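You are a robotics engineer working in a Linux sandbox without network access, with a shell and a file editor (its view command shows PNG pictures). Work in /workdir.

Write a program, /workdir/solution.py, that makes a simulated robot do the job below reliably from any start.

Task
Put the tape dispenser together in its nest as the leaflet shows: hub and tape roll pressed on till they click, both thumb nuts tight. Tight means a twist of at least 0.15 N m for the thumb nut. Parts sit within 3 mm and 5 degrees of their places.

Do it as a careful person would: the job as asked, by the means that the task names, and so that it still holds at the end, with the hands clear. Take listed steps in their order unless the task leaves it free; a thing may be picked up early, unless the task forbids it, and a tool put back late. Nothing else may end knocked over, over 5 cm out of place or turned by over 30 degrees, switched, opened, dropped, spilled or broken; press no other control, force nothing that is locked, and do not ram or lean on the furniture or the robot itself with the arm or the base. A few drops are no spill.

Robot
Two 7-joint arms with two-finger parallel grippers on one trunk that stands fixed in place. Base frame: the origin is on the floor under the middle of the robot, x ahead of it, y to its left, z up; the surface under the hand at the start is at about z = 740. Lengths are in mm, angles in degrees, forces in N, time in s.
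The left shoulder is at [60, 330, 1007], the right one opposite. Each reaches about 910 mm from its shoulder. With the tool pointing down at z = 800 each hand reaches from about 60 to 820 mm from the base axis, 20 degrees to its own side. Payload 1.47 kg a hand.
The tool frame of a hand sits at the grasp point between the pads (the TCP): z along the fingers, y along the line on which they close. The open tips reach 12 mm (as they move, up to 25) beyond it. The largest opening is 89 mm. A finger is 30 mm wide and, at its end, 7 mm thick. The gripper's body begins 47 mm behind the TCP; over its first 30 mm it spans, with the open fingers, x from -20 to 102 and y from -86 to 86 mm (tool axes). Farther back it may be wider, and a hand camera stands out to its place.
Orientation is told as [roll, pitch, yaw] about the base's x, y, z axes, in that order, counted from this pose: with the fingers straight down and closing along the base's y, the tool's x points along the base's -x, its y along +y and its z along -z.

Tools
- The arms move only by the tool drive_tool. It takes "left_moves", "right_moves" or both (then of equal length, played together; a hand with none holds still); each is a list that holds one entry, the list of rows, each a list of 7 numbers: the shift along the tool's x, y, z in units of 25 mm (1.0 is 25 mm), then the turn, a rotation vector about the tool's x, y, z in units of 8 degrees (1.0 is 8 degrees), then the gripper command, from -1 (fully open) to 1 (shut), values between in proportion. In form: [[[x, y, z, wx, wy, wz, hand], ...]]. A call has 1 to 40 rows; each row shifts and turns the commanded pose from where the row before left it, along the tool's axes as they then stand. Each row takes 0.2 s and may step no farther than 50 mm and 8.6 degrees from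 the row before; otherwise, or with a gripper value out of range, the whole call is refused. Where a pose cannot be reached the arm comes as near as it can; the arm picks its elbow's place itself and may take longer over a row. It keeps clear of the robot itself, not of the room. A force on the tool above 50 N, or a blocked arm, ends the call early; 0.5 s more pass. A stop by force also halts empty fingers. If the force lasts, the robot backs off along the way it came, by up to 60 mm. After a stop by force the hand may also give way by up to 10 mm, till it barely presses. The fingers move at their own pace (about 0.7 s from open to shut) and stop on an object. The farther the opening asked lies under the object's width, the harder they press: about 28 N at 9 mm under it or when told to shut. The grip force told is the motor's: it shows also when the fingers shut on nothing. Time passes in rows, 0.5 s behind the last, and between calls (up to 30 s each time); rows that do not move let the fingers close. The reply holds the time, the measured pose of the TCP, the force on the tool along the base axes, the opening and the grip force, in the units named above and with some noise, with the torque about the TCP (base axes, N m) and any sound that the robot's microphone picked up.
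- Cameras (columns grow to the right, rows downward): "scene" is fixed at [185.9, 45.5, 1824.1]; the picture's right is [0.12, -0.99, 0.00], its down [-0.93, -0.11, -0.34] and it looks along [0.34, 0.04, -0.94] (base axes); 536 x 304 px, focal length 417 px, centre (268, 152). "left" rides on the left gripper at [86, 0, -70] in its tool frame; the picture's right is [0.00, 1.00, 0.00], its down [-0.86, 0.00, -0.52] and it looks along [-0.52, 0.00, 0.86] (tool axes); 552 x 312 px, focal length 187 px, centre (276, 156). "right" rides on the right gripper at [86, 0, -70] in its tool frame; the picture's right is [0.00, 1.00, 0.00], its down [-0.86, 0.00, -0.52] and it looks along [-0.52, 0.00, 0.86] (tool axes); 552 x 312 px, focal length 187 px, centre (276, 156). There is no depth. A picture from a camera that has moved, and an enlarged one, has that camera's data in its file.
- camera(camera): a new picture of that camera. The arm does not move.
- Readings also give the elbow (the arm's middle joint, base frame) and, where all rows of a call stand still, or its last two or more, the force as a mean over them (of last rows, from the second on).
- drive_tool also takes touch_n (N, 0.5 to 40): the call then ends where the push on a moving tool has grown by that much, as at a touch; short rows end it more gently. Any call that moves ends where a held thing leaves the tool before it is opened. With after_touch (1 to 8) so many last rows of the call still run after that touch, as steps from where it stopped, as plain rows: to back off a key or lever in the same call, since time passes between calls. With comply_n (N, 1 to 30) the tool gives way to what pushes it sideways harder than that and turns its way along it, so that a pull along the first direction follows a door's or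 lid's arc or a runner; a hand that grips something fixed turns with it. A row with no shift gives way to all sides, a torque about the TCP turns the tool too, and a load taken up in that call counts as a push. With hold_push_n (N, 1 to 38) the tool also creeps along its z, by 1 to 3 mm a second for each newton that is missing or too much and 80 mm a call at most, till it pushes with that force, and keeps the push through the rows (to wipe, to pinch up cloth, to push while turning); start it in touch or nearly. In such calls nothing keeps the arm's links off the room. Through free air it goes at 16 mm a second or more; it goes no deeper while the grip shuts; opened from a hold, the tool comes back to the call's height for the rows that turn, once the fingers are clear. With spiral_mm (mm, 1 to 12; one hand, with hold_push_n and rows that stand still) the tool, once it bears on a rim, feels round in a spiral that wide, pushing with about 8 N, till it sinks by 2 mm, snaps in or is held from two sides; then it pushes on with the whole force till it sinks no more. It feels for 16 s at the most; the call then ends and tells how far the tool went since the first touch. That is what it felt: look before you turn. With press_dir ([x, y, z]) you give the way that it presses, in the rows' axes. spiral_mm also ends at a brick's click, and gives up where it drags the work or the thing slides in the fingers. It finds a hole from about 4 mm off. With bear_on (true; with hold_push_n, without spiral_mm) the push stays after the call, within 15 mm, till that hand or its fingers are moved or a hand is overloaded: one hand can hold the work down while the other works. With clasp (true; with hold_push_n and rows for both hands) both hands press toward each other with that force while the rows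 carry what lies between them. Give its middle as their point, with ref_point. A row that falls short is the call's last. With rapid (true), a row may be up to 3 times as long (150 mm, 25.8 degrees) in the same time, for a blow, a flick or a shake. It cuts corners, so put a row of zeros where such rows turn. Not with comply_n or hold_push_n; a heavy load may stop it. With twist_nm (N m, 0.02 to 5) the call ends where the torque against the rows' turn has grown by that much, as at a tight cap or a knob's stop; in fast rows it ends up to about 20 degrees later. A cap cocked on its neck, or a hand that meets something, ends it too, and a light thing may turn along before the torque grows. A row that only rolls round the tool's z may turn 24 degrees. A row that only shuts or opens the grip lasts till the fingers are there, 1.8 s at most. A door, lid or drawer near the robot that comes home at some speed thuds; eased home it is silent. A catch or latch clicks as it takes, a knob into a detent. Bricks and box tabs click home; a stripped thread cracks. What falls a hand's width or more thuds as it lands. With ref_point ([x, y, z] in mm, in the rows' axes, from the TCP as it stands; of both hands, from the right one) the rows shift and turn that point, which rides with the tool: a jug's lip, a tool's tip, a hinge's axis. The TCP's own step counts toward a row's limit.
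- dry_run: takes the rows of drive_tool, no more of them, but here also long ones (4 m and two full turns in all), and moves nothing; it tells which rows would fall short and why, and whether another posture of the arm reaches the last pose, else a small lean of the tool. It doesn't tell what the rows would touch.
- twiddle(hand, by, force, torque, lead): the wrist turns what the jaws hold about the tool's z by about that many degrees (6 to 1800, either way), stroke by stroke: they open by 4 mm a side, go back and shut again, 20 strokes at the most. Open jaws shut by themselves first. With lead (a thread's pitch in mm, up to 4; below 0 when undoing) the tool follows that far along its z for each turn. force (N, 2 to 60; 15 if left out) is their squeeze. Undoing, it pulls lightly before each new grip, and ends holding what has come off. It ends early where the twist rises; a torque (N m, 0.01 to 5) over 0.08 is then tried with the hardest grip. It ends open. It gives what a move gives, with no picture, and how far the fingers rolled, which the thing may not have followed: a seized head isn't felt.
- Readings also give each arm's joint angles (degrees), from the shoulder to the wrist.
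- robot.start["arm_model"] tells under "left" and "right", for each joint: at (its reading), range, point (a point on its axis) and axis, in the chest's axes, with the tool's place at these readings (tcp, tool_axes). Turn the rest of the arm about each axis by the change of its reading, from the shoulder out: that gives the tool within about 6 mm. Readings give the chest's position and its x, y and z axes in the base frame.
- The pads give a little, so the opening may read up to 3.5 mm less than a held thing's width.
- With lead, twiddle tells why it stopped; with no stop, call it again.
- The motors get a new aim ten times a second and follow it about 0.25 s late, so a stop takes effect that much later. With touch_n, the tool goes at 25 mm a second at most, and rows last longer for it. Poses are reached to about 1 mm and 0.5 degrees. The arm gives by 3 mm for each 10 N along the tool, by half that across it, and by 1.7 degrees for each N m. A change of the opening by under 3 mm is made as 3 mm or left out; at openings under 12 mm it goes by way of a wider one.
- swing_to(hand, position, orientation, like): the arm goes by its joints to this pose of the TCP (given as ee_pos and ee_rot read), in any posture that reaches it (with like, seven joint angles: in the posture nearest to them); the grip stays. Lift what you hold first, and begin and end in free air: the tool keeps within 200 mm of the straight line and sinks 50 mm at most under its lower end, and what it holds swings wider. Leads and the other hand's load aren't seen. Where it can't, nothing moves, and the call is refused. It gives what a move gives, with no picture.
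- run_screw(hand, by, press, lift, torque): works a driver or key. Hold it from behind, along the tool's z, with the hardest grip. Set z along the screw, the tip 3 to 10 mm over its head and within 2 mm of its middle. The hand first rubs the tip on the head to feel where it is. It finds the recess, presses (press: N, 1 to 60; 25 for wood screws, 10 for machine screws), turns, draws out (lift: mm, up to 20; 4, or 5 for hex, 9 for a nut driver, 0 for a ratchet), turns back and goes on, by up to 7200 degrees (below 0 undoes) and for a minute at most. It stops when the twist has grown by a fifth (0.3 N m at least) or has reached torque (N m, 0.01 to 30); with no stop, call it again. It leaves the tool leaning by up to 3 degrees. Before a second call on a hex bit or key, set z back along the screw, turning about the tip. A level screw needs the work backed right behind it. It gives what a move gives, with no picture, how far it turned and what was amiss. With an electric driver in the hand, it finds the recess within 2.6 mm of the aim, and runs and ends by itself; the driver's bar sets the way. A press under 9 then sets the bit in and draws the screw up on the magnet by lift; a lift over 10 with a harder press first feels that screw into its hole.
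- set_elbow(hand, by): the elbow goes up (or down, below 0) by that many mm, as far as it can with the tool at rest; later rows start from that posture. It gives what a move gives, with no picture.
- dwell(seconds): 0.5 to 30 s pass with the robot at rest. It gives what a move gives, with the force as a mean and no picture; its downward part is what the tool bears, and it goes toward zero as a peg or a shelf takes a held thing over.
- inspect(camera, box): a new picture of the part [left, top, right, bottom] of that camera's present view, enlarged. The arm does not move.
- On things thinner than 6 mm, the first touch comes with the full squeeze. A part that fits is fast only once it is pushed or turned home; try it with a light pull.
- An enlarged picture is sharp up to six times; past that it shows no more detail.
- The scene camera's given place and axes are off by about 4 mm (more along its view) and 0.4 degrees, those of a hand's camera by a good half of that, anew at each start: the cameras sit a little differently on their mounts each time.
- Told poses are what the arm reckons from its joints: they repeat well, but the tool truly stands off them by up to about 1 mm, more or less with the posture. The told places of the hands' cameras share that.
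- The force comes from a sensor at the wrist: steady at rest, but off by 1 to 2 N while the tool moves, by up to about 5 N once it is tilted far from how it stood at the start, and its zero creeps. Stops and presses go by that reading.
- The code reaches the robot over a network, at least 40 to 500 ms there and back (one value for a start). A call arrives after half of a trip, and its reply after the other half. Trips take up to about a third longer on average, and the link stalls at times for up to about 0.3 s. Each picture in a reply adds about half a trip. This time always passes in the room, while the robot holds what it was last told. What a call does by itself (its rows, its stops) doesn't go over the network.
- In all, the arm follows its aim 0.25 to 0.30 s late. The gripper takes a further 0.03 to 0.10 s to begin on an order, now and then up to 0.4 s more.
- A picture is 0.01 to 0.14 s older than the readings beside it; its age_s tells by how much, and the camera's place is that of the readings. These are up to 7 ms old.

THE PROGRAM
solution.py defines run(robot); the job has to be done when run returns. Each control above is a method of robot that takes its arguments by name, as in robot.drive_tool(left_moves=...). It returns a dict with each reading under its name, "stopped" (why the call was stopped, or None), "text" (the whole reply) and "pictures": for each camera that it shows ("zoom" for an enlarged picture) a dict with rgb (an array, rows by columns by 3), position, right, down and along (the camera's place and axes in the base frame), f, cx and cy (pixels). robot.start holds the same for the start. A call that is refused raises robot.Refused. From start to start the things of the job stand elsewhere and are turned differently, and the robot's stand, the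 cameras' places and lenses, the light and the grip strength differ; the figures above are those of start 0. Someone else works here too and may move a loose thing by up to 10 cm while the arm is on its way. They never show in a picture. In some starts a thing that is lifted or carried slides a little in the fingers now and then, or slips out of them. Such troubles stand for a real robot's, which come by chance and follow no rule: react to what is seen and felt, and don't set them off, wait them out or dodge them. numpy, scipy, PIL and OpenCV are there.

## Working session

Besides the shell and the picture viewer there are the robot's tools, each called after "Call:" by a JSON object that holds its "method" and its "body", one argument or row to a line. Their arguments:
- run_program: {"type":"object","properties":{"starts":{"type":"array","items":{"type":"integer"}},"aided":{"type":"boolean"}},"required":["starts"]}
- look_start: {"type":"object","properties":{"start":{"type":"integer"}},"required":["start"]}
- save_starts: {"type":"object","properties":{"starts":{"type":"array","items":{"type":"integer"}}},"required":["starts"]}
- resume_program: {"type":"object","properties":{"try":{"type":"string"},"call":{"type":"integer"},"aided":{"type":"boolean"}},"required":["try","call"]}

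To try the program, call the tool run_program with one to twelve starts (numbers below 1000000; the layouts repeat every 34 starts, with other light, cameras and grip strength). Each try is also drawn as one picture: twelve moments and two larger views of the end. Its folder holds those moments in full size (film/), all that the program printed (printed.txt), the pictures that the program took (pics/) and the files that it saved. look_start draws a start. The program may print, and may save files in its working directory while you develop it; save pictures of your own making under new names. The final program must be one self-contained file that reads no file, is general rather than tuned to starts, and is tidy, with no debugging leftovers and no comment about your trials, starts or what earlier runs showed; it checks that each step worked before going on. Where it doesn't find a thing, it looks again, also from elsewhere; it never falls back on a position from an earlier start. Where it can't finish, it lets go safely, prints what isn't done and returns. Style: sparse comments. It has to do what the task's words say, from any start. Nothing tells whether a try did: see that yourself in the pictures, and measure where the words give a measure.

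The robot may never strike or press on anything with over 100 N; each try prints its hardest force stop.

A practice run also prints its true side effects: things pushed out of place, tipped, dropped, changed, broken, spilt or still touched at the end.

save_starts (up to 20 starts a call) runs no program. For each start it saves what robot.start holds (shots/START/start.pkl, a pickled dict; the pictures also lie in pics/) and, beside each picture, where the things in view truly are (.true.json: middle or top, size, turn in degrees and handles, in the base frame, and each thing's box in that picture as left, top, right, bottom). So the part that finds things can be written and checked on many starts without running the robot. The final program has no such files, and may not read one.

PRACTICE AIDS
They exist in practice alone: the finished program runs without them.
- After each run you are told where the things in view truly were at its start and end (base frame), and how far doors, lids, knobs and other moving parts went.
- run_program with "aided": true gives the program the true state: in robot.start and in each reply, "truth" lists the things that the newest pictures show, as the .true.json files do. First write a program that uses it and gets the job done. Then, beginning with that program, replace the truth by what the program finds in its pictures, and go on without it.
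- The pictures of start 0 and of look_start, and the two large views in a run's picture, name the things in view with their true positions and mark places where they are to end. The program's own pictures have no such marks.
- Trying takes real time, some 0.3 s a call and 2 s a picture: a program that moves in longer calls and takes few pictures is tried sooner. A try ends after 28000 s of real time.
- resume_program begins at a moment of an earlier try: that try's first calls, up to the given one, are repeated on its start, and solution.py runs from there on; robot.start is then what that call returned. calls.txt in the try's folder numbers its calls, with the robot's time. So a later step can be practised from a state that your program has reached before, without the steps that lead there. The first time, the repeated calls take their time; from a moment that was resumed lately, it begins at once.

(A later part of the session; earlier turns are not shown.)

```bash
cd /workdir && ls && cat final.sh && wc -l src/*.py && cat src/e_job.py
```

```text
build.sh
dev
final.sh
pics
runs
shots
solution.py
src
start0
#!/bin/sh
cd /workdir && cat src/[a-y]_*.py | grep -vE '^\s+note\(' > ${1:-solution.py} && python -m py_compile ${1:-solution.py} && awk 'length>120{print "long",NR}' ${1:-solution.py} && wc -l ${1:-solution.py}
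  192 src/a_geo.py
  107 src/b_parts.py
  318 src/c_vision.py
  218 src/d_arm.py
  785 src/e_job.py
   48 src/z_dev.py
 1668 total


# ---------------------------------------------------------------- the job

Grip = namedtuple("Grip", "point along width play")
Plan = namedtuple("Plan", "cost arm grip hold opening start goal")


def cover_grip(angle, radius=53.8, z=41, width=4.7):
    return Grip((*arc(radius, angle, angle, 1, COVER_AXIS)[0], z), angle + 90, width, 5)


# Where the fingertips take each part, the heading of the held faces, their distance and the room to let go.
GRIPS = {FRAME: [Grip((-75.2, 22.5, 33), 51, 5.9, 8)],
         HUB: [Grip((0, 0, 18), 0, 19.5, 8)],
         TAPE: [Grip((0, side * 42, 30), 0, 15, 8) for side in (1, -1)],
         SLEEVE: [Grip((0, 0, 30), 0, 13, 5)],
         ROLLER: [Grip((0, 0, 28), 0, 28, 6)],
         COVER: [cover_grip(angle) for angle in (80, 95, 65, 105, 50)],
         PLATE: [Grip((*RIB_MIDDLE, 5), RIB_HEADING, 12, 8), Grip((*RIB_MIDDLE, 5), RIB_HEADING + 90, 30, 6)],
         NUT: [Grip((0, 0, 2.5), 0, 23, 4)]}
# The grip on a toppled part, and how far past its point a corner of the fingers reaches.
RIGHTING = {SLEEVE: (Grip((0, 0, 28), 0, 13, 5), 4.8), ROLLER: (Grip((0, 0, 28), 0, 28, 6), 12),
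            COVER: (cover_grip(30, 54.4, 32, 3.2), 10), NUT: (Grip((0, 0, 2.5), 0, 23, 4), 9.8)}
# Each part with its seat in the frame, in the leaflet's order.
STEPS = [(FRAME, (0, 0, 0)), (HUB, (0, 0, 5.7)), (TAPE, (0, 0, 7.7)), (SLEEVE, (*PIN, 5.7)), (ROLLER, (*STUD_A, 5.7)),
         (COVER, (*np.negative(COVER_AXIS), 5.7)), (PLATE, (*PLATE_AT, 57)),
         (NUT, (*STUD_A, 60.5)), (NUT, (*STUD_B, 60.5))]
# How far over its seat a part meets its post, and how far over it the fingers let it go.
ENTRY = {FRAME: 5, HUB: 35.5, TAPE: 36, SLEEVE: 49.5, ROLLER: 67.5, COVER: 67.5, PLATE: 16, NUT: 12.5}
RELEASE = {FRAME: 0, HUB: 2, TAPE: 7, SLEEVE: 0, ROLLER: 0, COVER: 10, PLATE: 2, NUT: 7}
CLEAR_Z = TABLE_Z + 12 + STUD_TOP + 15
THREAD = 6  # turns of 1 mm that a thumb nut runs down
TIGHT = 0.18
GOOD_MATCH = 0.5


def plain_holds(grips, both_ways=True):
    """Ways to hold a part from above, as (cost, grip, tool pose in the grips' frame), the cheapest first."""
    found, yaws = [], (0, 180) if both_ways else (0,)
    for (rank, grip), yaw, tilt in product(enumerate(grips), yaws, (0, 10, -10, 20, -20, 28, 36, 44, 52)):
        low = 15 * np.sin(np.radians(tilt))
        T = pointing_down(grip.point, grip.along + yaw, tilt) @ pose((low, 0, -tip_reach(grip.width)))
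        found.append((abs(tilt) + 2 * rank * both_ways, grip, raised(T, abs(low) - low ** 2 / 15)))
    return sorted(found, key=lambda hold: hold[0])


def shifting_holds(kind, rest):
    """Holds that move a toppled part as it lies: by its two ends or, if it is round, by its sides."""
    lying = raised(kind.lying(rest, np.zeros(3), 0), -TABLE_Z)
    found = plain_holds([Grip((0, 0, 1.7), 0, GRIPS[kind][0].width, 6), Grip((0, 0, 1.7), 90, kind.height, 6)])
    if kind is COVER:
        wall, found = apply(lying, [cover_grip(angle).point for angle in (66, 110, 42, 130)]), []
        for slant in (0, 10, -10, 16, -16):  # a hand that leans sideways reaches farther, but one finger bites less
            finger = pose((0, np.sign(slant) * kind.height / 2, tip_reach(kind.height)))
            grips = [Grip((x, 0, 3 + abs(slant) / 5 if slant else max(z - 10, 3)), 0, kind.height, 6)
                     for x, _, z in wall if z > 1.2 * abs(slant)]
            found += [(cost + 6 * abs(slant), grip, T @ finger @ pose(R=turn((slant, 0, 0))) @ inv(finger))
                      for cost, grip, T in plain_holds(grips)]
    return [(cost, grip, inv(lying) @ T) for cost, grip, T in sorted(found, key=lambda hold: hold[0])]


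def righting_holds(kind):
    """Slanted holds, with which a hand can have the part both lying and standing."""
    (grip, bite), found = RIGHTING[kind], []
    for yaw, tilt in product((0, 180) if kind.turns else (0,), (-44, -35, -27, 46, 55, 63, 70)):
        ahead = np.sign(tilt) * (bite - 15 * np.cos(np.radians(tilt)))
        tip = flat_pose(*grip.point, grip.along + yaw) @ pointing_down((ahead, 0, 0), 0, tilt)
        found.append((0, grip, tip @ pose((0, 0, -tip_reach(grip.width)))))
    return found


def upending_holds():
    """Slanted holds that take an upside-down nut with one corner of the fingers, to stand it on its edge."""
    grip = GRIPS[NUT][0]
    return [(0, grip, NUT.flip @ pointing_down((-1, 0, 1.7), 0, tilt) @ pose((15, 0, -tip_reach(grip.width))))
            for tilt in (63, 55)]


def holds(kind, start, goal):
    if upside_down(goal):
        return [(cost, grip, kind.flip @ T) for cost, grip, T in plain_holds(GRIPS[kind], False)]
    if kind is NUT and upside_down(start):
        return upending_holds()
    if toppled(start) and kind in RIGHTING:
        return shifting_holds(kind, kind.rest_at(start)) if toppled(goal) else righting_holds(kind)
    return plain_holds(GRIPS[kind], bool(kind.turns))


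def spins(kind, T):
    """The poses in which the part lies just as at T."""
    ends = [T] + [T @ kind.flip] * int(toppled(T) and kind in (SLEEVE, ROLLER))
    return [E @ flat_pose(0, 0, 0, yaw) for E in ends for yaw in range(0, 1 if kind.turns else 360, 15)]


class Thing:
    def __init__(self, kind, seat=None):
        self.kind, self.seat, self.pose = kind, seat, None
        self.fitted, self.done, self.turned = False, False, 0

    @property
    def middle(self):
        return apply(self.pose, self.kind.middle)

    @property
    def corners(self):
        return apply(self.pose, self.kind.body.corners)


class Job:
    def __init__(self, robot):
        self.setbacks = (Trouble, robot.Refused, ValueError, cv2.error)
        self.arms = [Arm(robot, "left"), Arm(robot, "right")]
        self.parts = [Thing(kind, pose(seat)) for kind, seat in STEPS]
        self.frame, self.cover, self.plate = (thing for thing in self.parts if thing.kind in (FRAME, COVER, PLATE))
        self.nest = Thing(NEST)
        self.things = [self.nest, Thing(REST), *self.parts]
        self.leaflet = np.zeros((0, 3))

    def seat(self, thing):
        in_frame = self.frame.fitted and thing is not self.frame
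        return (self.frame.pose if in_frame else self.nest.pose @ FRAME_IN_NEST) @ thing.seat

    def covers(self, *without):
        return [(t.pose, t.kind.body) for t in self.parts if t.fitted and t not in without]

    # ------------------------------------------------------------ getting about

    def nearest(self, p, bias=40):
        """The arm nearest to p, with a bias for the one at work."""
        return min(self.arms, key=lambda arm: np.linalg.norm(arm.shoulder - p) + bias * same(arm.aim, arm.home))

    @staticmethod
    def aloft(T, gap=OPEN, load=None):
        """T, raised till the hand and the points it carries pass over everything."""
        low = min(lowest(T, gap), np.inf if load is None else apply(T, load)[:, 2].min())
        return raised(T, max(CLEAR_Z - low, 0))

    def travel(self, arm, T):
        """Goes to T over everything on the table, turning the hand well in front of the leaflet."""
        for other in self.arms:
            if other is not arm and T is not arm.home and not np.allclose(other.aim, other.home, atol=5):
                self.travel(other, other.home)
        load = apply(arm.held, arm.load.kind.body.corners) if arm.load else None
        ends = [self.aloft(E, arm.gap, load) for E in (arm.aim, T)]
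        limit = self.leaflet[:, 0].min(initial=850) - 90
        inner = []
        if angle_between(T, arm.aim) > 30:
            inner = [pose((min(limit - E[0, 3], 0), 0, 0)) @ E for E in ends]
            erect = [self.aloft(straightened(E), arm.gap, load) for E in inner]
            inner = [S if tilt_of(E) > 22 and arm.reaches(S) else E for E, S in zip(inner, erect)]
        route = [arm.aim, ends[0], *inner, ends[1], T]
        arm.move(*[B for A, B in zip(route, route[1:-1]) if not (same(A, B) or same(B, T))], T)
        if not arm.load and abs(arm.joints[2]) > 25:
            arm.swing(T)

    # ------------------------------------------------------------ looking

    def scan(self, arm, x, y, height=390):
        """A view down on the table round (x, y), from a place that neither folds nor stretches the arm."""
        for stand in range(int(np.clip(x, 490, 770)), 480, -10):
            T = pointing_down((stand, y, TABLE_Z + height), 0, 15 + heading((height, x - stand)))
            T = T @ pose(-arm.eye[:3, 3])
            if T[0, 3] < 600 or arm.reaches(T):
                break
        self.travel(arm, T)
        return arm.look(apply(T @ arm.eye, [(0, -72, 100), (0, 8, 100)]))

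    def spot(self, views):
        """Updates the loose things that show in the views."""
        loose = [thing for thing in self.things if not thing.fitted]
        found = [(quality, kind, T, view.camera[:3, 3]) for kind in KINDS if any(t.kind is kind for t in loose)
                 for view in views for quality, T in detect(view, kind) if quality > GOOD_MATCH]
        known = [thing for thing in self.things if thing.fitted]
        for quality, kind, T, eye in sorted(found, key=lambda f: -f[0]):
            points = apply(T, kind.patch.corners[::4])
            if any(t.kind.body.hit(apply(inv(t.pose), eye), apply(inv(t.pose), points), 1.3).mean() > 0.6
                   for t in known if t.kind.colour != "wood" or kind.colour == "wood"):
                continue
            middle = apply(T, kind.middle)
            twice = distance_to([t.middle for t in known if t.kind is kind], middle) < kind.radius
            if twice or behind(self.leaflet, eye, middle) or abs(middle[1]) > 640:
                continue
            moves = [(25 if t.pose is None else np.linalg.norm(t.middle - middle), k)
                     for k, t in enumerate(loose) if t.kind is kind]
            if moves and (min(moves)[0] <= 25 or (quality > 0.7 and min(moves)[0] < 130)):
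                known.append(loose.pop(min(moves)[1]))
                known[-1].pose = T
                note("spot", kind.name, quality, T)

    def survey(self):
        """Finds the nest, the leaflet and the parts, and how each camera sits."""
        views = [self.scan(arm, x, y * arm.sign) for arm in self.arms
                 for x, y in ((410, 300), (590, 300), (750, 300), (720 if arm.sign > 0 else 450, 0))]
        self.leaflet = find_leaflet(views)
        for x, y in ((600, 0), (530, -100), (670, -100), (670, 120), (530, 120)):
            views.append(self.scan(self.arms[y <= 0], x, y))
            quality, nest = max((f for view in views for f in detect(view, NEST)), key=lambda f: f[0], default=(0, 0))
            if quality > GOOD_MATCH:
                break
        else:
            raise Trouble("the nest was not found")
        self.nest.pose, self.nest.fitted = nest, True
        for arm in self.arms[::-1]:
            away, close = self.nest.middle - arm.shoulder, []
            x, y, _ = self.nest.middle - unit(away * (1, 1, 0)) * max(np.hypot(*away[:2]) - 650, 0)
            for roll, height in ((90, 250), (90, 150), (0, 150), (-90, 150), (-90, 250)):
                self.travel(arm, pointing_down((x, y, TABLE_Z + height), heading(away) + roll))
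                close.append(arm.look(self.nest.corners))
            self.nest.pose = calibrate(arm.mount, self.nest.pose, close)
            note("calibrated", arm.side, arm.mount, self.nest.pose, np.mean([agreement(NEST.marks, self.nest.pose, view) for view in close]))
            if np.mean([agreement(NEST.marks, self.nest.pose, view) for view in close]) < GOOD_MATCH:
                arm.mount[:] = 0
                raise Trouble(f"the {arm.side} camera does not make out the nest")
        self.spot(views)
        note("survey", self.leaflet.min(0, initial=9999), self.leaflet.max(0, initial=0), views=views, items=[(t.pose, t.kind) for t in self.things if t.pose is not None])

    def views_of(self, p, radius, covers=()):
        """Up to three views, from places well apart, down on what lies round the point p."""
        arm, options, eyes, views = self.nearest(p), [], [], []
        for x, y, roll, tilt in product(range(-200, 121, 40), range(-120, 121, 40), (0, 60, -60), (15, 30, 45)):
            eye = np.array([p[0] + x, p[1] + y, TABLE_Z + 250])
            T = pointing_down(eye, heading(eye - arm.shoulder) + roll, tilt) @ pose(-arm.eye[:3, 3])
            u, v, w = apply(inv(T @ arm.eye), p)
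            if abs(u) < w and -0.55 * w < v < 0.1 * w:
                options.append((np.hypot(x, y) + abs(roll) + 2 * tilt, eye, T))
        for _, eye, T in sorted(options, key=lambda option: option[0]):
            if len(eyes) < 3 and distance_to(eyes, eye) > 75 and self.rate(arm, T, OPEN, self.leaflet, 10):
                self.travel(arm, T)
                eyes.append(eye)
                views.append(arm.look(p + grid((radius, radius), (radius, radius))[:, :3], covers))
        return views

    def examine(self, kind, T):
        """Looks closely whether a part lies at about T. Gives the quality and its pose."""
        views = self.views_of(apply(T, kind.middle), kind.radius + 5)
        if len(views) < 2:
            return 0, T
        quality, T = fit_freely(kind, T, views)
        note("examine", kind.name, quality, T, views=views, items=[(T, kind)])
        return quality, T

    def search(self, thing, near):
        """Looks for a part from one place after another, starting nearest to where it was."""
        kind, seat, thing.pose = thing.kind, self.seat(thing), None
        others = [(t.pose, t.kind.body) for t in self.parts if t.pose is not None and t.kind.colour == kind.colour]
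        others += [(self.nest.pose, Shape((12, 17, *RIM)))] * (kind.colour == "grey")
        places = [(x, y) for x in (380, 510, 640, 770, 890) for y in range(-450, 451, 100)]
        views, tried, best = [], [], (0, None)
        guesses = [(1, raised(seat, 6))] if distance_to(near, seat[:3, 3]) < 60 else []
        for x, y in sorted(places, key=lambda p: np.hypot(*(p - near[:2]))):
            views.append(self.scan(self.arms[int(y + 110 * np.sign(near[1]) < 0)], x, y, 350))
            self.spot(views[-1:])
            note("search", kind.name, x, y, views=views[-1:], items=[(t.pose, t.kind) for t in self.things if t.pose is not None])
            guesses += detect_fallen(views, kind, others, self.leaflet)
            guesses += [] if thing.pose is None else [(0.9, thing.pose)]
            thing.pose, enough = None, max(0.75 - 0.01 * len(views), 0.55)
            for quality, T in sorted(guesses, key=lambda guess: -guess[0]):
                fresh = distance_to(tried, apply(T, kind.middle)) > 4
< truncated lines 279-499 >
...er)) @ pose((60, 0, 0)))
            view = arm.look(apply(seat, kind.body.corners), self.covers(self.frame, thing))
            T, (match,) = fit(marks, seat, [view], (0.5, 0.5, 4, 0.2, 0.2, 3 if kind.turns else 0), 3, pivot,
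                              grid((1, 1), (1, 1), (20, 1), 0, 0, (6, 1.5) if kind is COVER else 0))
            note("confirm", inv(seat) @ T, match, views=[view], items=[(T, kind)])
            if match > GOOD_MATCH - 0.15:
                thing.fitted = True
                thing.pose = flat_pose(*T[:2, 3], seat[2, 3], heading(T[:, 0])) if kind is FRAME else seat
                return T[2, 3] - seat[2, 3]
        thing.fitted, thing.turned = False, 0
        raise Trouble(f"the {kind.name} is not at its seat")

    def bring(self, thing, aside=False):
        """One pick of the part, which takes it to its seat or to a free spot on the way there. Where no hand
        gets at it, a neighbour is moved instead. Tells whether the part was moved."""
        goal = raised(self.seat(thing), RELEASE[thing.kind])
        plan = not (aside or toppled(thing.pose)) and self.plan(thing, thing.pose, [goal])
        relay = (not plan or plan.cost > 33 or lean(thing.pose) > 20) and self.relay(thing, goal)
        plan = relay or plan
        if not plan:
            near = [t for t in self.parts if t is not thing and not t.fitted and t.pose is not None
                    and distance_to(t.corners, thing.middle) < 80]
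            if aside or not near:
                raise Trouble(f"no hand can take the {thing.kind.name}")
            self.persist(lambda t: self.bring(t, True), min(near, key=lambda t: distance_to(t.corners, thing.middle)))
            return False
        note("plan", thing.kind.name, "relay" if relay else "", plan.cost, plan.arm.side, plan.grip.along, tilt_of(plan.hold), plan.opening, plan.goal)
        if not self.sight(thing, plan):
            return False
        self.pick(thing, plan)
        if relay:
            self.set_down(plan.arm, plan.goal)
            if np.allclose(plan.goal[2, :3], ON_END[2]):
                self.search(thing, thing.middle)
        else:
            self.insert(thing, plan)
            self.rise(thing)
        return True

    # ------------------------------------------------------------ driving home

    def stances(self, thing, tip, gap, step=15):
        """For each arm and heading, the cost and the pose of an upright hand with its fingertips at `tip`."""
        points = self.obstacles(thing, tip)
        for arm in self.arms:
            ahead = heading(tip - arm.shoulder)
            poses = [pointing_down(tip + tip_reach(gap) * UP, ahead + roll) for roll in range(-135, 136, step)]
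            yield arm, [(self.rate(arm, T, gap, points, 2, 40), T) for T in poses]

    def press_home(self, thing):
        kind = thing.kind
        gap = 0 if kind is HUB else OPEN
        top = apply(thing.pose, UP * kind.height)
        options = [(cost + np.linalg.norm(T - arm.aim) / 100, arm, T)
                   for arm, rated in self.stances(thing, top, gap) for cost, T in rated if cost]
        if not options:
            raise Lost(f"no hand can press the {kind.name}")
        _, arm, T = min(options, key=lambda option: option[0])

        def clicked():
            return any(sound in a.heard for a in self.arms for sound in ("snap", "click"))

        self.travel(arm, self.aloft(T))
        arm.jaws(gap)
        arm.settle(raised(T, 24))
        if arm.feel(-32 * UP, 4, 3):
            raise Trouble(f"the {kind.name} is not where it was put")
        note("top", arm.tool[2, 3] - T[2, 3])
        arm.press(clicked)
        note("pressed", clicked(), arm.tool[2, 3] - T[2, 3])
        self.let_go(arm)
        if not clicked():
            raise Trouble(f"the {kind.name} has not clicked")

    def seated(self):
        """Measures where the assembled dispenser is. Tells whether it sits in the nest."""
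        views = self.views_of(self.nest.middle, 135)
        nest, _ = fit(NEST.marks, self.nest.pose, views, (1, 1, 1, 0, 0, 0.2))
        T, _ = fit(ASSEMBLED_MARKS[1:], raised(self.seat(self.frame), 2), views, (9, 9, 3, 0, 0, 0), 3,
                   tries=grid((60, 1.5), (60, 1.5)))
        T = max((T @ flat_pose(0, 0, 0, yaw) for yaw in range(-100, 100)),
                key=lambda F: sum(agreement(ASSEMBLED_MARKS[:1], F, view) for view in views))
        T, match = fit(ASSEMBLED_MARKS, T, views, (2, 2, 2, 1, 1, 2))
        off = np.abs(apply(inv(nest @ FRAME_IN_NEST) @ T, FRAME.body.corners) - FRAME.body.corners).max()
        note("seated", inv(self.nest.pose) @ nest, inv(nest @ FRAME_IN_NEST) @ T, off, match, views=views, shapes=[(T, s.source) for s, _ in ASSEMBLED_MARKS])
        if match.mean() < GOOD_MATCH - 0.1:
            raise Trouble("the dispenser was not found")
        for thing in self.parts:
            if thing.fitted:
                thing.pose = (self.seat(self.frame) if off < 2.8 else T) @ thing.seat
        return off < 2.8

    def reseat(self, plate):
        """Tells whether the dispenser sits in the nest. If it rides on the rim, it is set back by the plate's rib."""
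        if self.seated():
            return True
        plan = self.plan(plate, plate.pose, [self.seat(self.frame) @ plate.seat])
        if not plan:
            raise Trouble("no hand can put the dispenser back into its nest")
        arm = plan.arm
        note("plan", "dispenser", plan.cost, plan.arm.side, plan.grip.along, tilt_of(plan.hold), plan.opening, plan.goal)
        self.travel(arm, self.aloft(plan.start @ plan.hold))
        self.pick(plate, plan)
        arm.load, home = None, plan.goal @ inv(arm.held)
        arm.settle(raised(home, 7))
        arm.feel(-9 * UP, 8, 2.5)
        note("down", inv(home) @ arm.tool, arm.force)
        if arm.tool[2, 3] > home[2, 3] + 2:
            arm.spiral()
            note("spiral", inv(home) @ arm.tool, arm.force)
        self.let_go(arm, plan.grip.play)
        return False

    def tighten(self, nut):
        """Runs the nut down in strokes that keep the fingers clear of the plate's rib, till it is tight."""
        if nut.turned:
            self.persist(self.reseat, self.plate)
            self.rise(nut)
        grip = GRIPS[NUT][0]
        gap = grip.width + grip.play
        arcs = [(arm, [T for _, T in run]) for arm, rated in self.stances(nut, apply(nut.pose, 4 * UP), gap, 3)
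                for free, run in groupby(rated, lambda r: bool(r[0])) if free]
        arm, arc_poses = max(arcs, key=lambda a: min(len(a[1]), 49) - abs(a[0].roll(a[1][len(a[1]) // 2])) / 100
                             - np.linalg.norm(a[1][0] - a[0].aim) / 200)
        middle, stroke = arc_poses[len(arc_poses) // 2], min(3 * (len(arc_poses) - 1), 144)
        self.travel(arm, self.aloft(middle))
        first = middle @ flat_pose(0, 0, 0, -stroke / 2)

        def thread_left():
            return max(THREAD - nut.turned / 360, 0)

        def twist(angle, step, torque):
            """One stroke. Tells whether it met that torque."""
            nonlocal first
            unloaded = arm.force
            arm.jaws(0)
            free = arm.play([arm.aim @ flat_pose(0, 0, a / 360, a) for a in steps(0, angle, step)], twist_nm=torque)
            angle = turn_vector(first[:3, :3].T @ arm.tool[:3, :3])[2]
            nut.turned += angle
            note("stroke", nut.turned, angle, free, arm.force - unloaded, arm.gap, arm.heard)
            if abs(arm.gap - grip.width) > 3 or not (free or "torque" in arm.stopped):
                raise Trouble("the thumb nut has jumped")
            first = pose(0.1 * free * np.clip(arm.force - unloaded, -3, 3) * (1, 1, 0)) @ first
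            arm.jaws(gap)
            arm.play([raised(first, thread_left()) @ flat_pose(0, 0, 0, a) for a in steps(angle, 0, 22)])
            return not free

        arm.asked_gap = gap + 2
        arm.settle(raised(first, 20))
        if not arm.feel((thread_left() - 20) * UP):
            raise Trouble("the fingers met something at the thumb nut")
        limit, tight = max(nut.turned + 180, (THREAD + 0.5) * 360), False
        while nut.turned < limit and not tight:
            if twist(stroke, 23 if thread_left() > 1 else 6, 0.12):
                for _ in range(3):
                    twist(14, 2, 0.35)
                tight = twist(30, 2, TIGHT)
        self.let_go(arm)
        if not (tight and self.seated() and (self.rise(nut) < 2 or thread_left() < 0.5)):
            raise Trouble("the thumb nut does not get tight")

    def cover_angle(self, cover, arm):
        """How far the cover, which swings freely on its stud, stands out from its place."""
        above = apply(self.seat(cover), (0, 0, 150))
        self.travel(arm, pointing_down(above, heading(above - arm.shoulder)) @ pose((-50, 0, 0)))
        self.sight_seat(cover, arm)
        seat = self.seat(cover)
        view = arm.look(apply(seat, COVER.body.corners), self.covers(self.frame, cover))
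        T, _ = fit([(face(50, COVER_WALL), PLAIN)], seat, [view], (0.3, 0.3, 0.3, 0, 0, 4), 1,
                   seat @ pose((*COVER_EYE, 0)), grid(0, 0, 0, 0, 0, (8, 0.4)))
        note("cover", inv(seat) @ T, _, views=[view], shapes=[(T, face(50, COVER_WALL).source)])
        return heading((inv(seat) @ T)[:, 0])

    def nudge(self, cover, arm, angle, goal, gap=50):
        """Swings the cover from one angle to another with one pad: inward by its back, outward by its free end."""
        at, middle, yaw = (45, (56 - gap / 2, 0), 90) if angle > 0 else (22.5, (64.9 - 0.9 * angle, gap / 2), 0)
        eye = pose((*COVER_EYE, 0))
        hand = inv(eye) @ flat_pose(*COVER_AXIS, 44 + tip_reach(gap), at) @ pointing_down((*middle, 0), yaw)
        touch, end = (self.seat(cover) @ eye @ flat_pose(0, 0, 0, a) @ hand for a in (angle, goal))
        run_up, spin = touch[:3, :3] @ (2.5, 4, 0), flat_pose(0, 0, 0, 180 * (abs(arm.roll(end)) > 90))
        arm.asked_gap = gap
        self.travel(arm, self.aloft(pose(run_up) @ touch @ spin, gap))
        arm.settle(pose(run_up + 11 * UP) @ touch @ spin)
        arm.feel(-11 * UP, 6)
        note("nudge down", inv(touch @ spin) @ arm.tool, arm.force)
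        if arm.tool[2, 3] < touch[2, 3] + 3.5:
            arm.play(arm.line(arm.aim, touch @ spin, 2) + arm.line(touch @ spin, end @ spin, 1), touch_n=10)
            note("nudge", inv(end @ spin) @ arm.tool, arm.force)
            arm.withdraw(run_up)
        self.let_go(arm)

    def align_cover(self, cover):
        arm, goals = self.nearest(apply(cover.pose, cover_grip(45).point), 0), [0, 0]
        angle = self.cover_angle(cover, arm)
        for _ in range(4):
            if abs(angle) < 1.2:
                return
            inward = int(angle > 0)
            self.nudge(cover, arm, angle, goals[inward])
            angle = self.cover_angle(cover, arm)
            goals[inward] -= np.clip(angle, -1, 1)
        raise Trouble("the palm cover stands askew")

    # ------------------------------------------------------------ the whole

    def recover(self):
        """Frees the hands after a setback; a part that is still held goes back to where it lay."""
        for arm in self.arms:
            if not (arm.load and arm.gap < 1):
                arm.balked.append(arm.tool)
            if arm.load and arm.gap > 1:
                arm.withdraw(10 * UP)
                self.set_down(arm, arm.load.pose)
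            elif arm.load:
                arm.load.pose = arm.tool @ arm.held
            self.let_go(arm)

    def persist(self, step, thing):
        """Repeats a step on a part till it is through, finding the part anew after each setback."""
        near, setback, history = self.nest.middle, None, []
        for _ in range(16):
            try:
                if setback:
                    self.recover()
                if thing.pose is not None:
                    near = thing.middle
                if not thing.fitted and (setback or thing.pose is None):
                    setback = None
                    self.search(thing, near)
                    near = thing.middle
                if step(thing):
                    return
            except self.setbacks as trouble:
                note("TROUBLE", trouble, "" if isinstance(trouble, Trouble) else _tb.format_exc())
                setback = trouble
                history.append(str(trouble))
                if history.count(history[-1]) > 3:
                    break
        raise Lost(setback or f"the {thing.kind.name} could not be taken")

    def clear_away(self, thing):
        """Takes a part out of the room that the dispenser needs."""
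        room = Shape((0, 90, grown(FRAME_OUTLINE, 16)))
        points = apply(inv(self.seat(self.frame)) @ thing.pose, thing.kind.body.points)
        thing.fitted = False
        if not room.hit(1e4 * UP, points, 1).any():
            return True
        self.bring(thing, aside=True)
        return False

    def install(self, thing):
        if not thing.fitted:
            self.bring(thing)
        if thing.fitted:
            finish = {HUB: self.press_home, TAPE: self.press_home, COVER: self.align_cover, NUT: self.tighten}
            if thing.kind in finish:
                finish[thing.kind](thing)
            for arm in self.arms:
                arm.heard = ""
            thing.done = True
        return thing.done

    def begin(self):
        for arm in self.arms:
            y = arm.sign * np.clip(arm.sign * arm.tool[1, 3], 300, 450)
            arm.move(pose((400, y, TABLE_Z + 320), arm.tool[:3, :3]))
        for arm in self.arms:
            arm.swing(arm.home)
        self.survey()

    def do(self):
        try:
            self.begin()
        except self.setbacks:
            note("TROUBLE", _tb.format_exc())
            self.begin()
        for thing in self.parts[1:]:
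            if thing.pose is not None or thing.kind is not NUT:  # a nut can lie hidden under the plate
                self.persist(self.clear_away, thing)
        for thing in self.parts:
            self.persist(self.install, thing)
        self.cover.done = False  # tightening can shake it out of place
        self.persist(self.install, self.cover)

    def park(self):
        """Puts down what is still held and takes the hands away."""
        for arm in sorted(self.arms, key=lambda a: not a.load):
            try:
                if arm.load:
                    self.recover()
                self.let_go(arm)
                self.travel(arm, arm.home)
            except self.setbacks as trouble:
                print(f"The {arm.side} arm is not parked: {trouble}.")


def run(robot):
    job = Job(robot)
    try:
        job.do()
    except (Lost, *job.setbacks) as trouble:
        note("Lost:", trouble)
        print(f"Stopped: {trouble}.")
    job.park()
    left = [thing.kind.name for thing in job.parts if not thing.done]
    print(f"Not done: {', '.join(left)}." if left else "The dispenser is assembled.")
```

```bash
cd /workdir && sed -n 275,505p src/e_job.py
```

```text
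        aside = pose(-60 * unit(over[:3, 0] * (1, 1, 0))) @ over
        if not self.rate(arm, aside, OPEN, self.leaflet, 10):
            aside = pose(-50 * unit((over[:3, 3] - arm.shoulder) * (1, 1, 0))) @ over
        views = []
        for T in (aside, over):
            self.travel(arm, T)
            views.append(arm.look(thing.corners))
        wide = arm.look()
        tilt = 8 if kind is PLATE or 1 < lean(plan.start) % 90 < 89 else 0
        spread = (6, 6, 4 if tilt else 1.5, tilt, tilt, 5 if kind.turns or toppled(plan.start) else 0)
        T, match = fit(kind.marks_at(plan.start), plan.start, views, spread, 4, pose(thing.middle),
                       grid((8, 0.8), (8, 0.8), (3, 1.5)))
        note("sight", kind.name, T, inv(plan.start) @ T, match, views=views + [wide], items=[(T, kind)])
        self.spot([wide])
        T = raised(T, max(kind.sunk(T), 0))
        if kind is NUT and not toppled(T) and agreement(NUT_COLLAR, T, views[1]) > 0.2:
            T = T @ kind.flip
        thing.pose = T if match.min() > GOOD_MATCH - 0.1 * toppled(T) else None
        points = self.obstacles(thing, T[:3, 3])
        return thing.pose is T and self.rate(arm, T @ plan.hold, plan.opening, points, 0.5, CLEAR_Z - T[2, 3])

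    def in_hand(self, arm):
        """Measures how the held part lies in the fingers, where it is likelier to slide than to swivel."""
        kind, expected = arm.load.kind, arm.tool @ arm.held
        if arm.gap < 1:
            raise Trouble(f"the {kind.name} slipped out")
        view, needed = arm.look(apply(expected, kind.body.corners)), GOOD_MATCH - 0.1
        for swivel, tries in ((0.4, grid(0, (1.5, 0.75), (12, 0.6))), (1.5, grid((3, 1), (1, 1), (18, 1), 0, (20, 2)))):
            T, (match,) = fit(kind.marks_at(expected), expected, [view], (0.6, 1, 2, 0.5, swivel, 1), 2,
                              arm.tool @ pose((0, 0, 17)), tries)
            if match > needed:
                note("in hand", pose((0, 0, -17)) @ inv(arm.tool) @ T @ inv(expected) @ arm.tool @ pose((0, 0, 17)), match, arm.gap, views=[view], items=[(T, kind)], held=arm.held, tool=arm.tool)
                arm.held, needed = inv(arm.tool) @ T, match + 0.06

    def sight_seat(self, thing, arm):
        """Measures, from where the hand is now, the nest and the frame in it."""
        covers = self.covers(self.frame) + ([(arm.tool @ arm.held, thing.kind.body)] if arm.load else [])
        view = arm.look(self.nest.corners, covers + self.covers())
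        nest, (match,) = fit(NEST.marks, self.nest.pose, [view], (1, 1, 0, 0, 0, 0.2))
        note("nest", inv(self.nest.pose) @ nest, match)
        if match > GOOD_MATCH:
            self.nest.pose = nest
        if not self.frame.fitted:
            return
        view.covers[1:], T = covers, self.nest.pose @ FRAME_IN_NEST
        self.frame.pose, _ = fit(NESTED_FRAME_MARKS, T, [view], (0.5, 0.5, 0, 0, 0, 0.3), 1, T @ pose(FRAME.middle),
                                 grid((1, 0.5), (1, 0.5)))
        note("frame", inv(T) @ self.frame.pose, _, views=[view], items=[(self.frame.pose, FRAME)])

    # ------------------------------------------------------------ planning

    def obstacles(self, without, near):
        points = np.vstack([self.leaflet] + [apply(t.pose, t.kind.body.points) for t in self.things
                                             if t is not without and t.pose is not None])
        distance = np.linalg.norm(points[:, :2] - near[:2], axis=1)
        return points[distance < 130 + 1.3 * (points[:, 2] - TABLE_Z)]

    @staticmethod
    def rate(arm, T, gap, points, least=0.5, lift=0):
        """The cost of having the hand at T and `lift` over it, or None where it can't be."""
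        if tilt_of(T) > 72 or not (arm.reaches(T) and arm.reaches(raised(T, lift))):
            return None
        room = clearance(T, gap, points[points[:, 2] > lowest(T, gap) - 10])
        balks = sum(angle_between(T, B) < 20 and distance_to(B[:3, 3], T[:3, 3]) < 70 for B in arm.balked)
        cost = (arm.roll(T) / 100) ** 2 + max(tilt_of(T) - 40, 0) / 5 + 12 / min(room + 1, 10) + 10 * balks
        return cost if room > least else None

    def plan(self, thing, start, goals):
        """The cheapest way to take the part from `start` to one of the goals, or None."""
        kind, best = thing.kind, None
        here = self.obstacles(thing, start[:3, 3])
        there = [self.obstacles(thing, goal[:3, 3]) for goal in goals]

        def ways(arm, hold, place, gap, points):
            return [(cost, gap, T) for T in spins(kind, place)
                    if (cost := self.rate(arm, T @ hold, gap, points, 0.5, CLEAR_Z - T[2, 3]))]

        for (cost, grip, hold), arm in product(holds(kind, start, goals[0]), self.arms):
            if best and best.cost < cost + 2.4:
                break
            picks = [(c + extra, gap, T) for extra, spare in ((0, 18), (3, 7))
                     for c, gap, T in ways(arm, hold, start, grip.width + spare, here)]
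            puts = picks and [way for goal, points in zip(goals, there)
                              for way in ways(arm, hold, goal, grip.width + grip.play, points)]
            if puts:
                pick, put = (min(options, key=lambda way: way[0]) for options in (picks, puts))
                if not best or cost + pick[0] + put[0] < best.cost:
                    best = Plan(cost + pick[0] + put[0], arm, grip, hold, pick[1], pick[2], put[2])
        return best

    def relay(self, thing, goal):
        """A plan that puts the part on a free spot from which it gets on: standing if that can be, else lying.
        An arched cover is tipped over its end, from where it rolls onto its back."""
        kind = thing.kind
        taken = np.vstack([apply(t.pose, t.kind.body.points) for t in self.things if t.pose is not None])
        places = [np.array([x, y, TABLE_Z]) for x in range(380, 740, 40) for y in range(-360, 361, 40)]
        places = [place for place in places if distance_to(taken, place) > max(kind.radius + 10, 40)]
        centre = (450, 0.5 * thing.middle[1] * toppled(thing.pose))
        places = sorted(places, key=lambda p: distance_to(p, centre) - min(distance_to(taken, p), 120))[:10]
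        lifts = (0, 3, 6, 12) if kind is NUT and toppled(thing.pose) else (0,)
        rests = kind.rests[:1 + toppled(thing.pose)] + [ON_HEAD] * int(kind is NUT and upside_down(thing.pose))
        if kind.rest_at(thing.pose) is ARCHED:
            rests = [ON_END, ARCHED]

        def lays(k, place):
            yaws = range(0, 360, 90) if k else range(0, kind.turns or 1, 45)
            return [kind.lying(rests[k], place, yaw) for yaw in yaws]

        for (k, rest), place in product(enumerate(rests), places):
            puts, onward = lays(k, place), [raised(T, min(lifts[-1], 6)) for T in lays(k - 1, place)] if k else [goal]
            for lift, T in product(lifts, puts):
                first = self.plan(thing, thing.pose, [raised(T, lift)])
                if first and rest is ON_END:
                    if distance_to(taken, place + 50 * T[:3, 1]) > 60:
                        return first
                elif first and (second := self.plan(thing, T, onward)) and (second.cost < 25 or rest is ARCHED):
                    return first
        return None

    # ------------------------------------------------------------ handling

    def pick(self, thing, plan):
        arm, kind = plan.arm, thing.kind
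        grasp = thing.pose @ plan.hold
        way = thing.pose[:3, 2] * (kind.height - plan.grip.point[2] + 8)
        if toppled(thing.pose):
            way = 35 * unit(UP - grasp[2, 1] * grasp[:3, 1])
        arm.asked_gap = plan.opening
        arm.settle(pose(way) @ grasp)
        if not arm.feel(-way):
            short = np.linalg.norm(arm.tool[:3, 3] - grasp[:3, 3])
            if short > 3:
                raise Trouble(f"the fingers met something at the {kind.name}")
            arm.move(raised(arm.aim, 0.7))
        arm.jaws(0)
        if abs(arm.gap - plan.grip.width) > 2.5:
            arm.jaws(plan.opening)
            raise Trouble(f"the fingers missed the {kind.name}")
        x, _, z = (inv(arm.tool) @ grasp)[:3, 3]
        arm.load, arm.held, arm.heard = thing, pose((x, 0, z)) @ inv(plan.hold), ""
        note("closed", arm.gap, inv(arm.tool) @ grasp)
        arm.move(pose(12 * unit(way)) @ arm.aim, stride=8)

    def carry(self, arm, goal):
        """Takes the held part over a goal and looks how it lies in the fingers."""
        self.travel(arm, self.aloft(goal @ inv(arm.held), arm.gap, apply(arm.held, arm.load.kind.body.corners)))
        self.in_hand(arm)

    @staticmethod
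    def let_go(arm, play=5):
        if arm.asked_gap == 0 and arm.gap > 1:
            arm.jaws(arm.gap + play)
        arm.load = None
        if lowest(arm.tool, arm.gap) < CLEAR_Z - 2:
            arm.withdraw(UP * (CLEAR_Z - lowest(arm.tool, arm.gap)))
        if arm.asked_gap < OPEN or arm.gap < OPEN - 5:
            arm.jaws(OPEN)

    def set_down(self, arm, goal):
        thing = arm.load
        self.carry(arm, goal)
        if arm.play(arm.line(arm.aim, raised(goal, 6) @ inv(arm.held)), touch_n=6):
            arm.feel(-10 * UP, 3, 1.5)
        self.let_go(arm, 10)
        thing.pose = raised(goal, thing.kind.sunk(goal))

    def insert(self, thing, plan):
        arm, kind = plan.arm, thing.kind
        spin = pose(R=(inv(self.seat(thing)) @ plan.goal)[:3, :3])

        def tool_at(height):
            return raised(self.seat(thing) @ spin, height) @ inv(arm.held)

        def height():
            return (arm.tool @ arm.held)[2, 3] - self.seat(thing)[2, 3]

        self.carry(arm, plan.goal)
        end = RELEASE[kind] - (0 if kind is TAPE else 2)
        for attempt in range(4):
            arm.lower(tool_at(ENTRY[kind] + 15))
            self.sight_seat(thing, arm)
            self.in_hand(arm)
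            arm.settle(tool_at(ENTRY[kind] + 2.5))
            for force in (4, 8):
                arm.feel(UP * (end - height()), force, 2.5)
                note("down", inv(self.seat(thing) @ spin) @ arm.tool @ arm.held, arm.force)
                if not RELEASE[kind] + 3 < height() < ENTRY[kind] - 3:
                    break
            if height() > RELEASE[kind] + 3 and (attempt or height() < ENTRY[kind] - 0.5):
                arm.spiral()
                note("spiral", inv(self.seat(thing) @ spin) @ arm.tool @ arm.held, arm.force)
            if height() < RELEASE[kind] + 3 or (kind in (HUB, TAPE) and height() < 20):
                return self.let_go(arm, plan.grip.play)
            arm.withdraw(UP * (ENTRY[kind] + 8 - height()))
        raise Trouble(f"the {kind.name} does not go on")

    def rise(self, thing):
        """Looks how far over its seat a part lies. A part that isn't there counts as loose again."""
        kind, seat = thing.kind, self.seat(thing)
        marks = NESTED_FRAME_MARKS if kind is FRAME else kind.marks
        pivot = seat @ pose((*COVER_EYE, 0)) if kind is COVER else seat
        above = apply(seat, kind.middle + 120 * UP)
        for elsewhere in (False, True):
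            arm = self.nearest(above, 0 if elsewhere else 1000)
            if elsewhere:
                self.travel(arm, pointing_down(above, heading(above - arm.shoulder)) @ pose((60, 0, 0)))
            view = arm.look(apply(seat, kind.body.corners), self.covers(self.frame, thing))
            T, (match,) = fit(marks, seat, [view], (0.5, 0.5, 4, 0.2, 0.2, 3 if kind.turns else 0), 3, pivot,
                              grid((1, 1), (1, 1), (20, 1), 0, 0, (6, 1.5) if kind is COVER else 0))
            note("confirm", inv(seat) @ T, match, views=[view], items=[(T, kind)])
            if match > GOOD_MATCH - 0.15:
                thing.fitted = True
                thing.pose = flat_pose(*T[:2, 3], seat[2, 3], heading(T[:, 0])) if kind is FRAME else seat
                return T[2, 3] - seat[2, 3]
        thing.fitted, thing.turned = False, 0
        raise Trouble(f"the {kind.name} is not at its seat")

    def bring(self, thing, aside=False):
        """One pick of the part, which takes it to its seat or to a free spot on the way there. Where no hand
        gets at it, a neighbour is moved instead. Tells whether the part was moved."""
        goal = raised(self.seat(thing), RELEASE[thing.kind])
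        plan = not (aside or toppled(thing.pose)) and self.plan(thing, thing.pose, [goal])
        relay = (not plan or plan.cost > 33 or lean(thing.pose) > 20) and self.relay(thing, goal)
        plan = relay or plan
        if not plan:
            near = [t for t in self.parts if t is not thing and not t.fitted and t.pose is not None
                    and distance_to(t.corners, thing.middle) < 80]
            if aside or not near:
                raise Trouble(f"no hand can take the {thing.kind.name}")
            self.persist(lambda t: self.bring(t, True), min(near, key=lambda t: distance_to(t.corners, thing.middle)))
            return False
```

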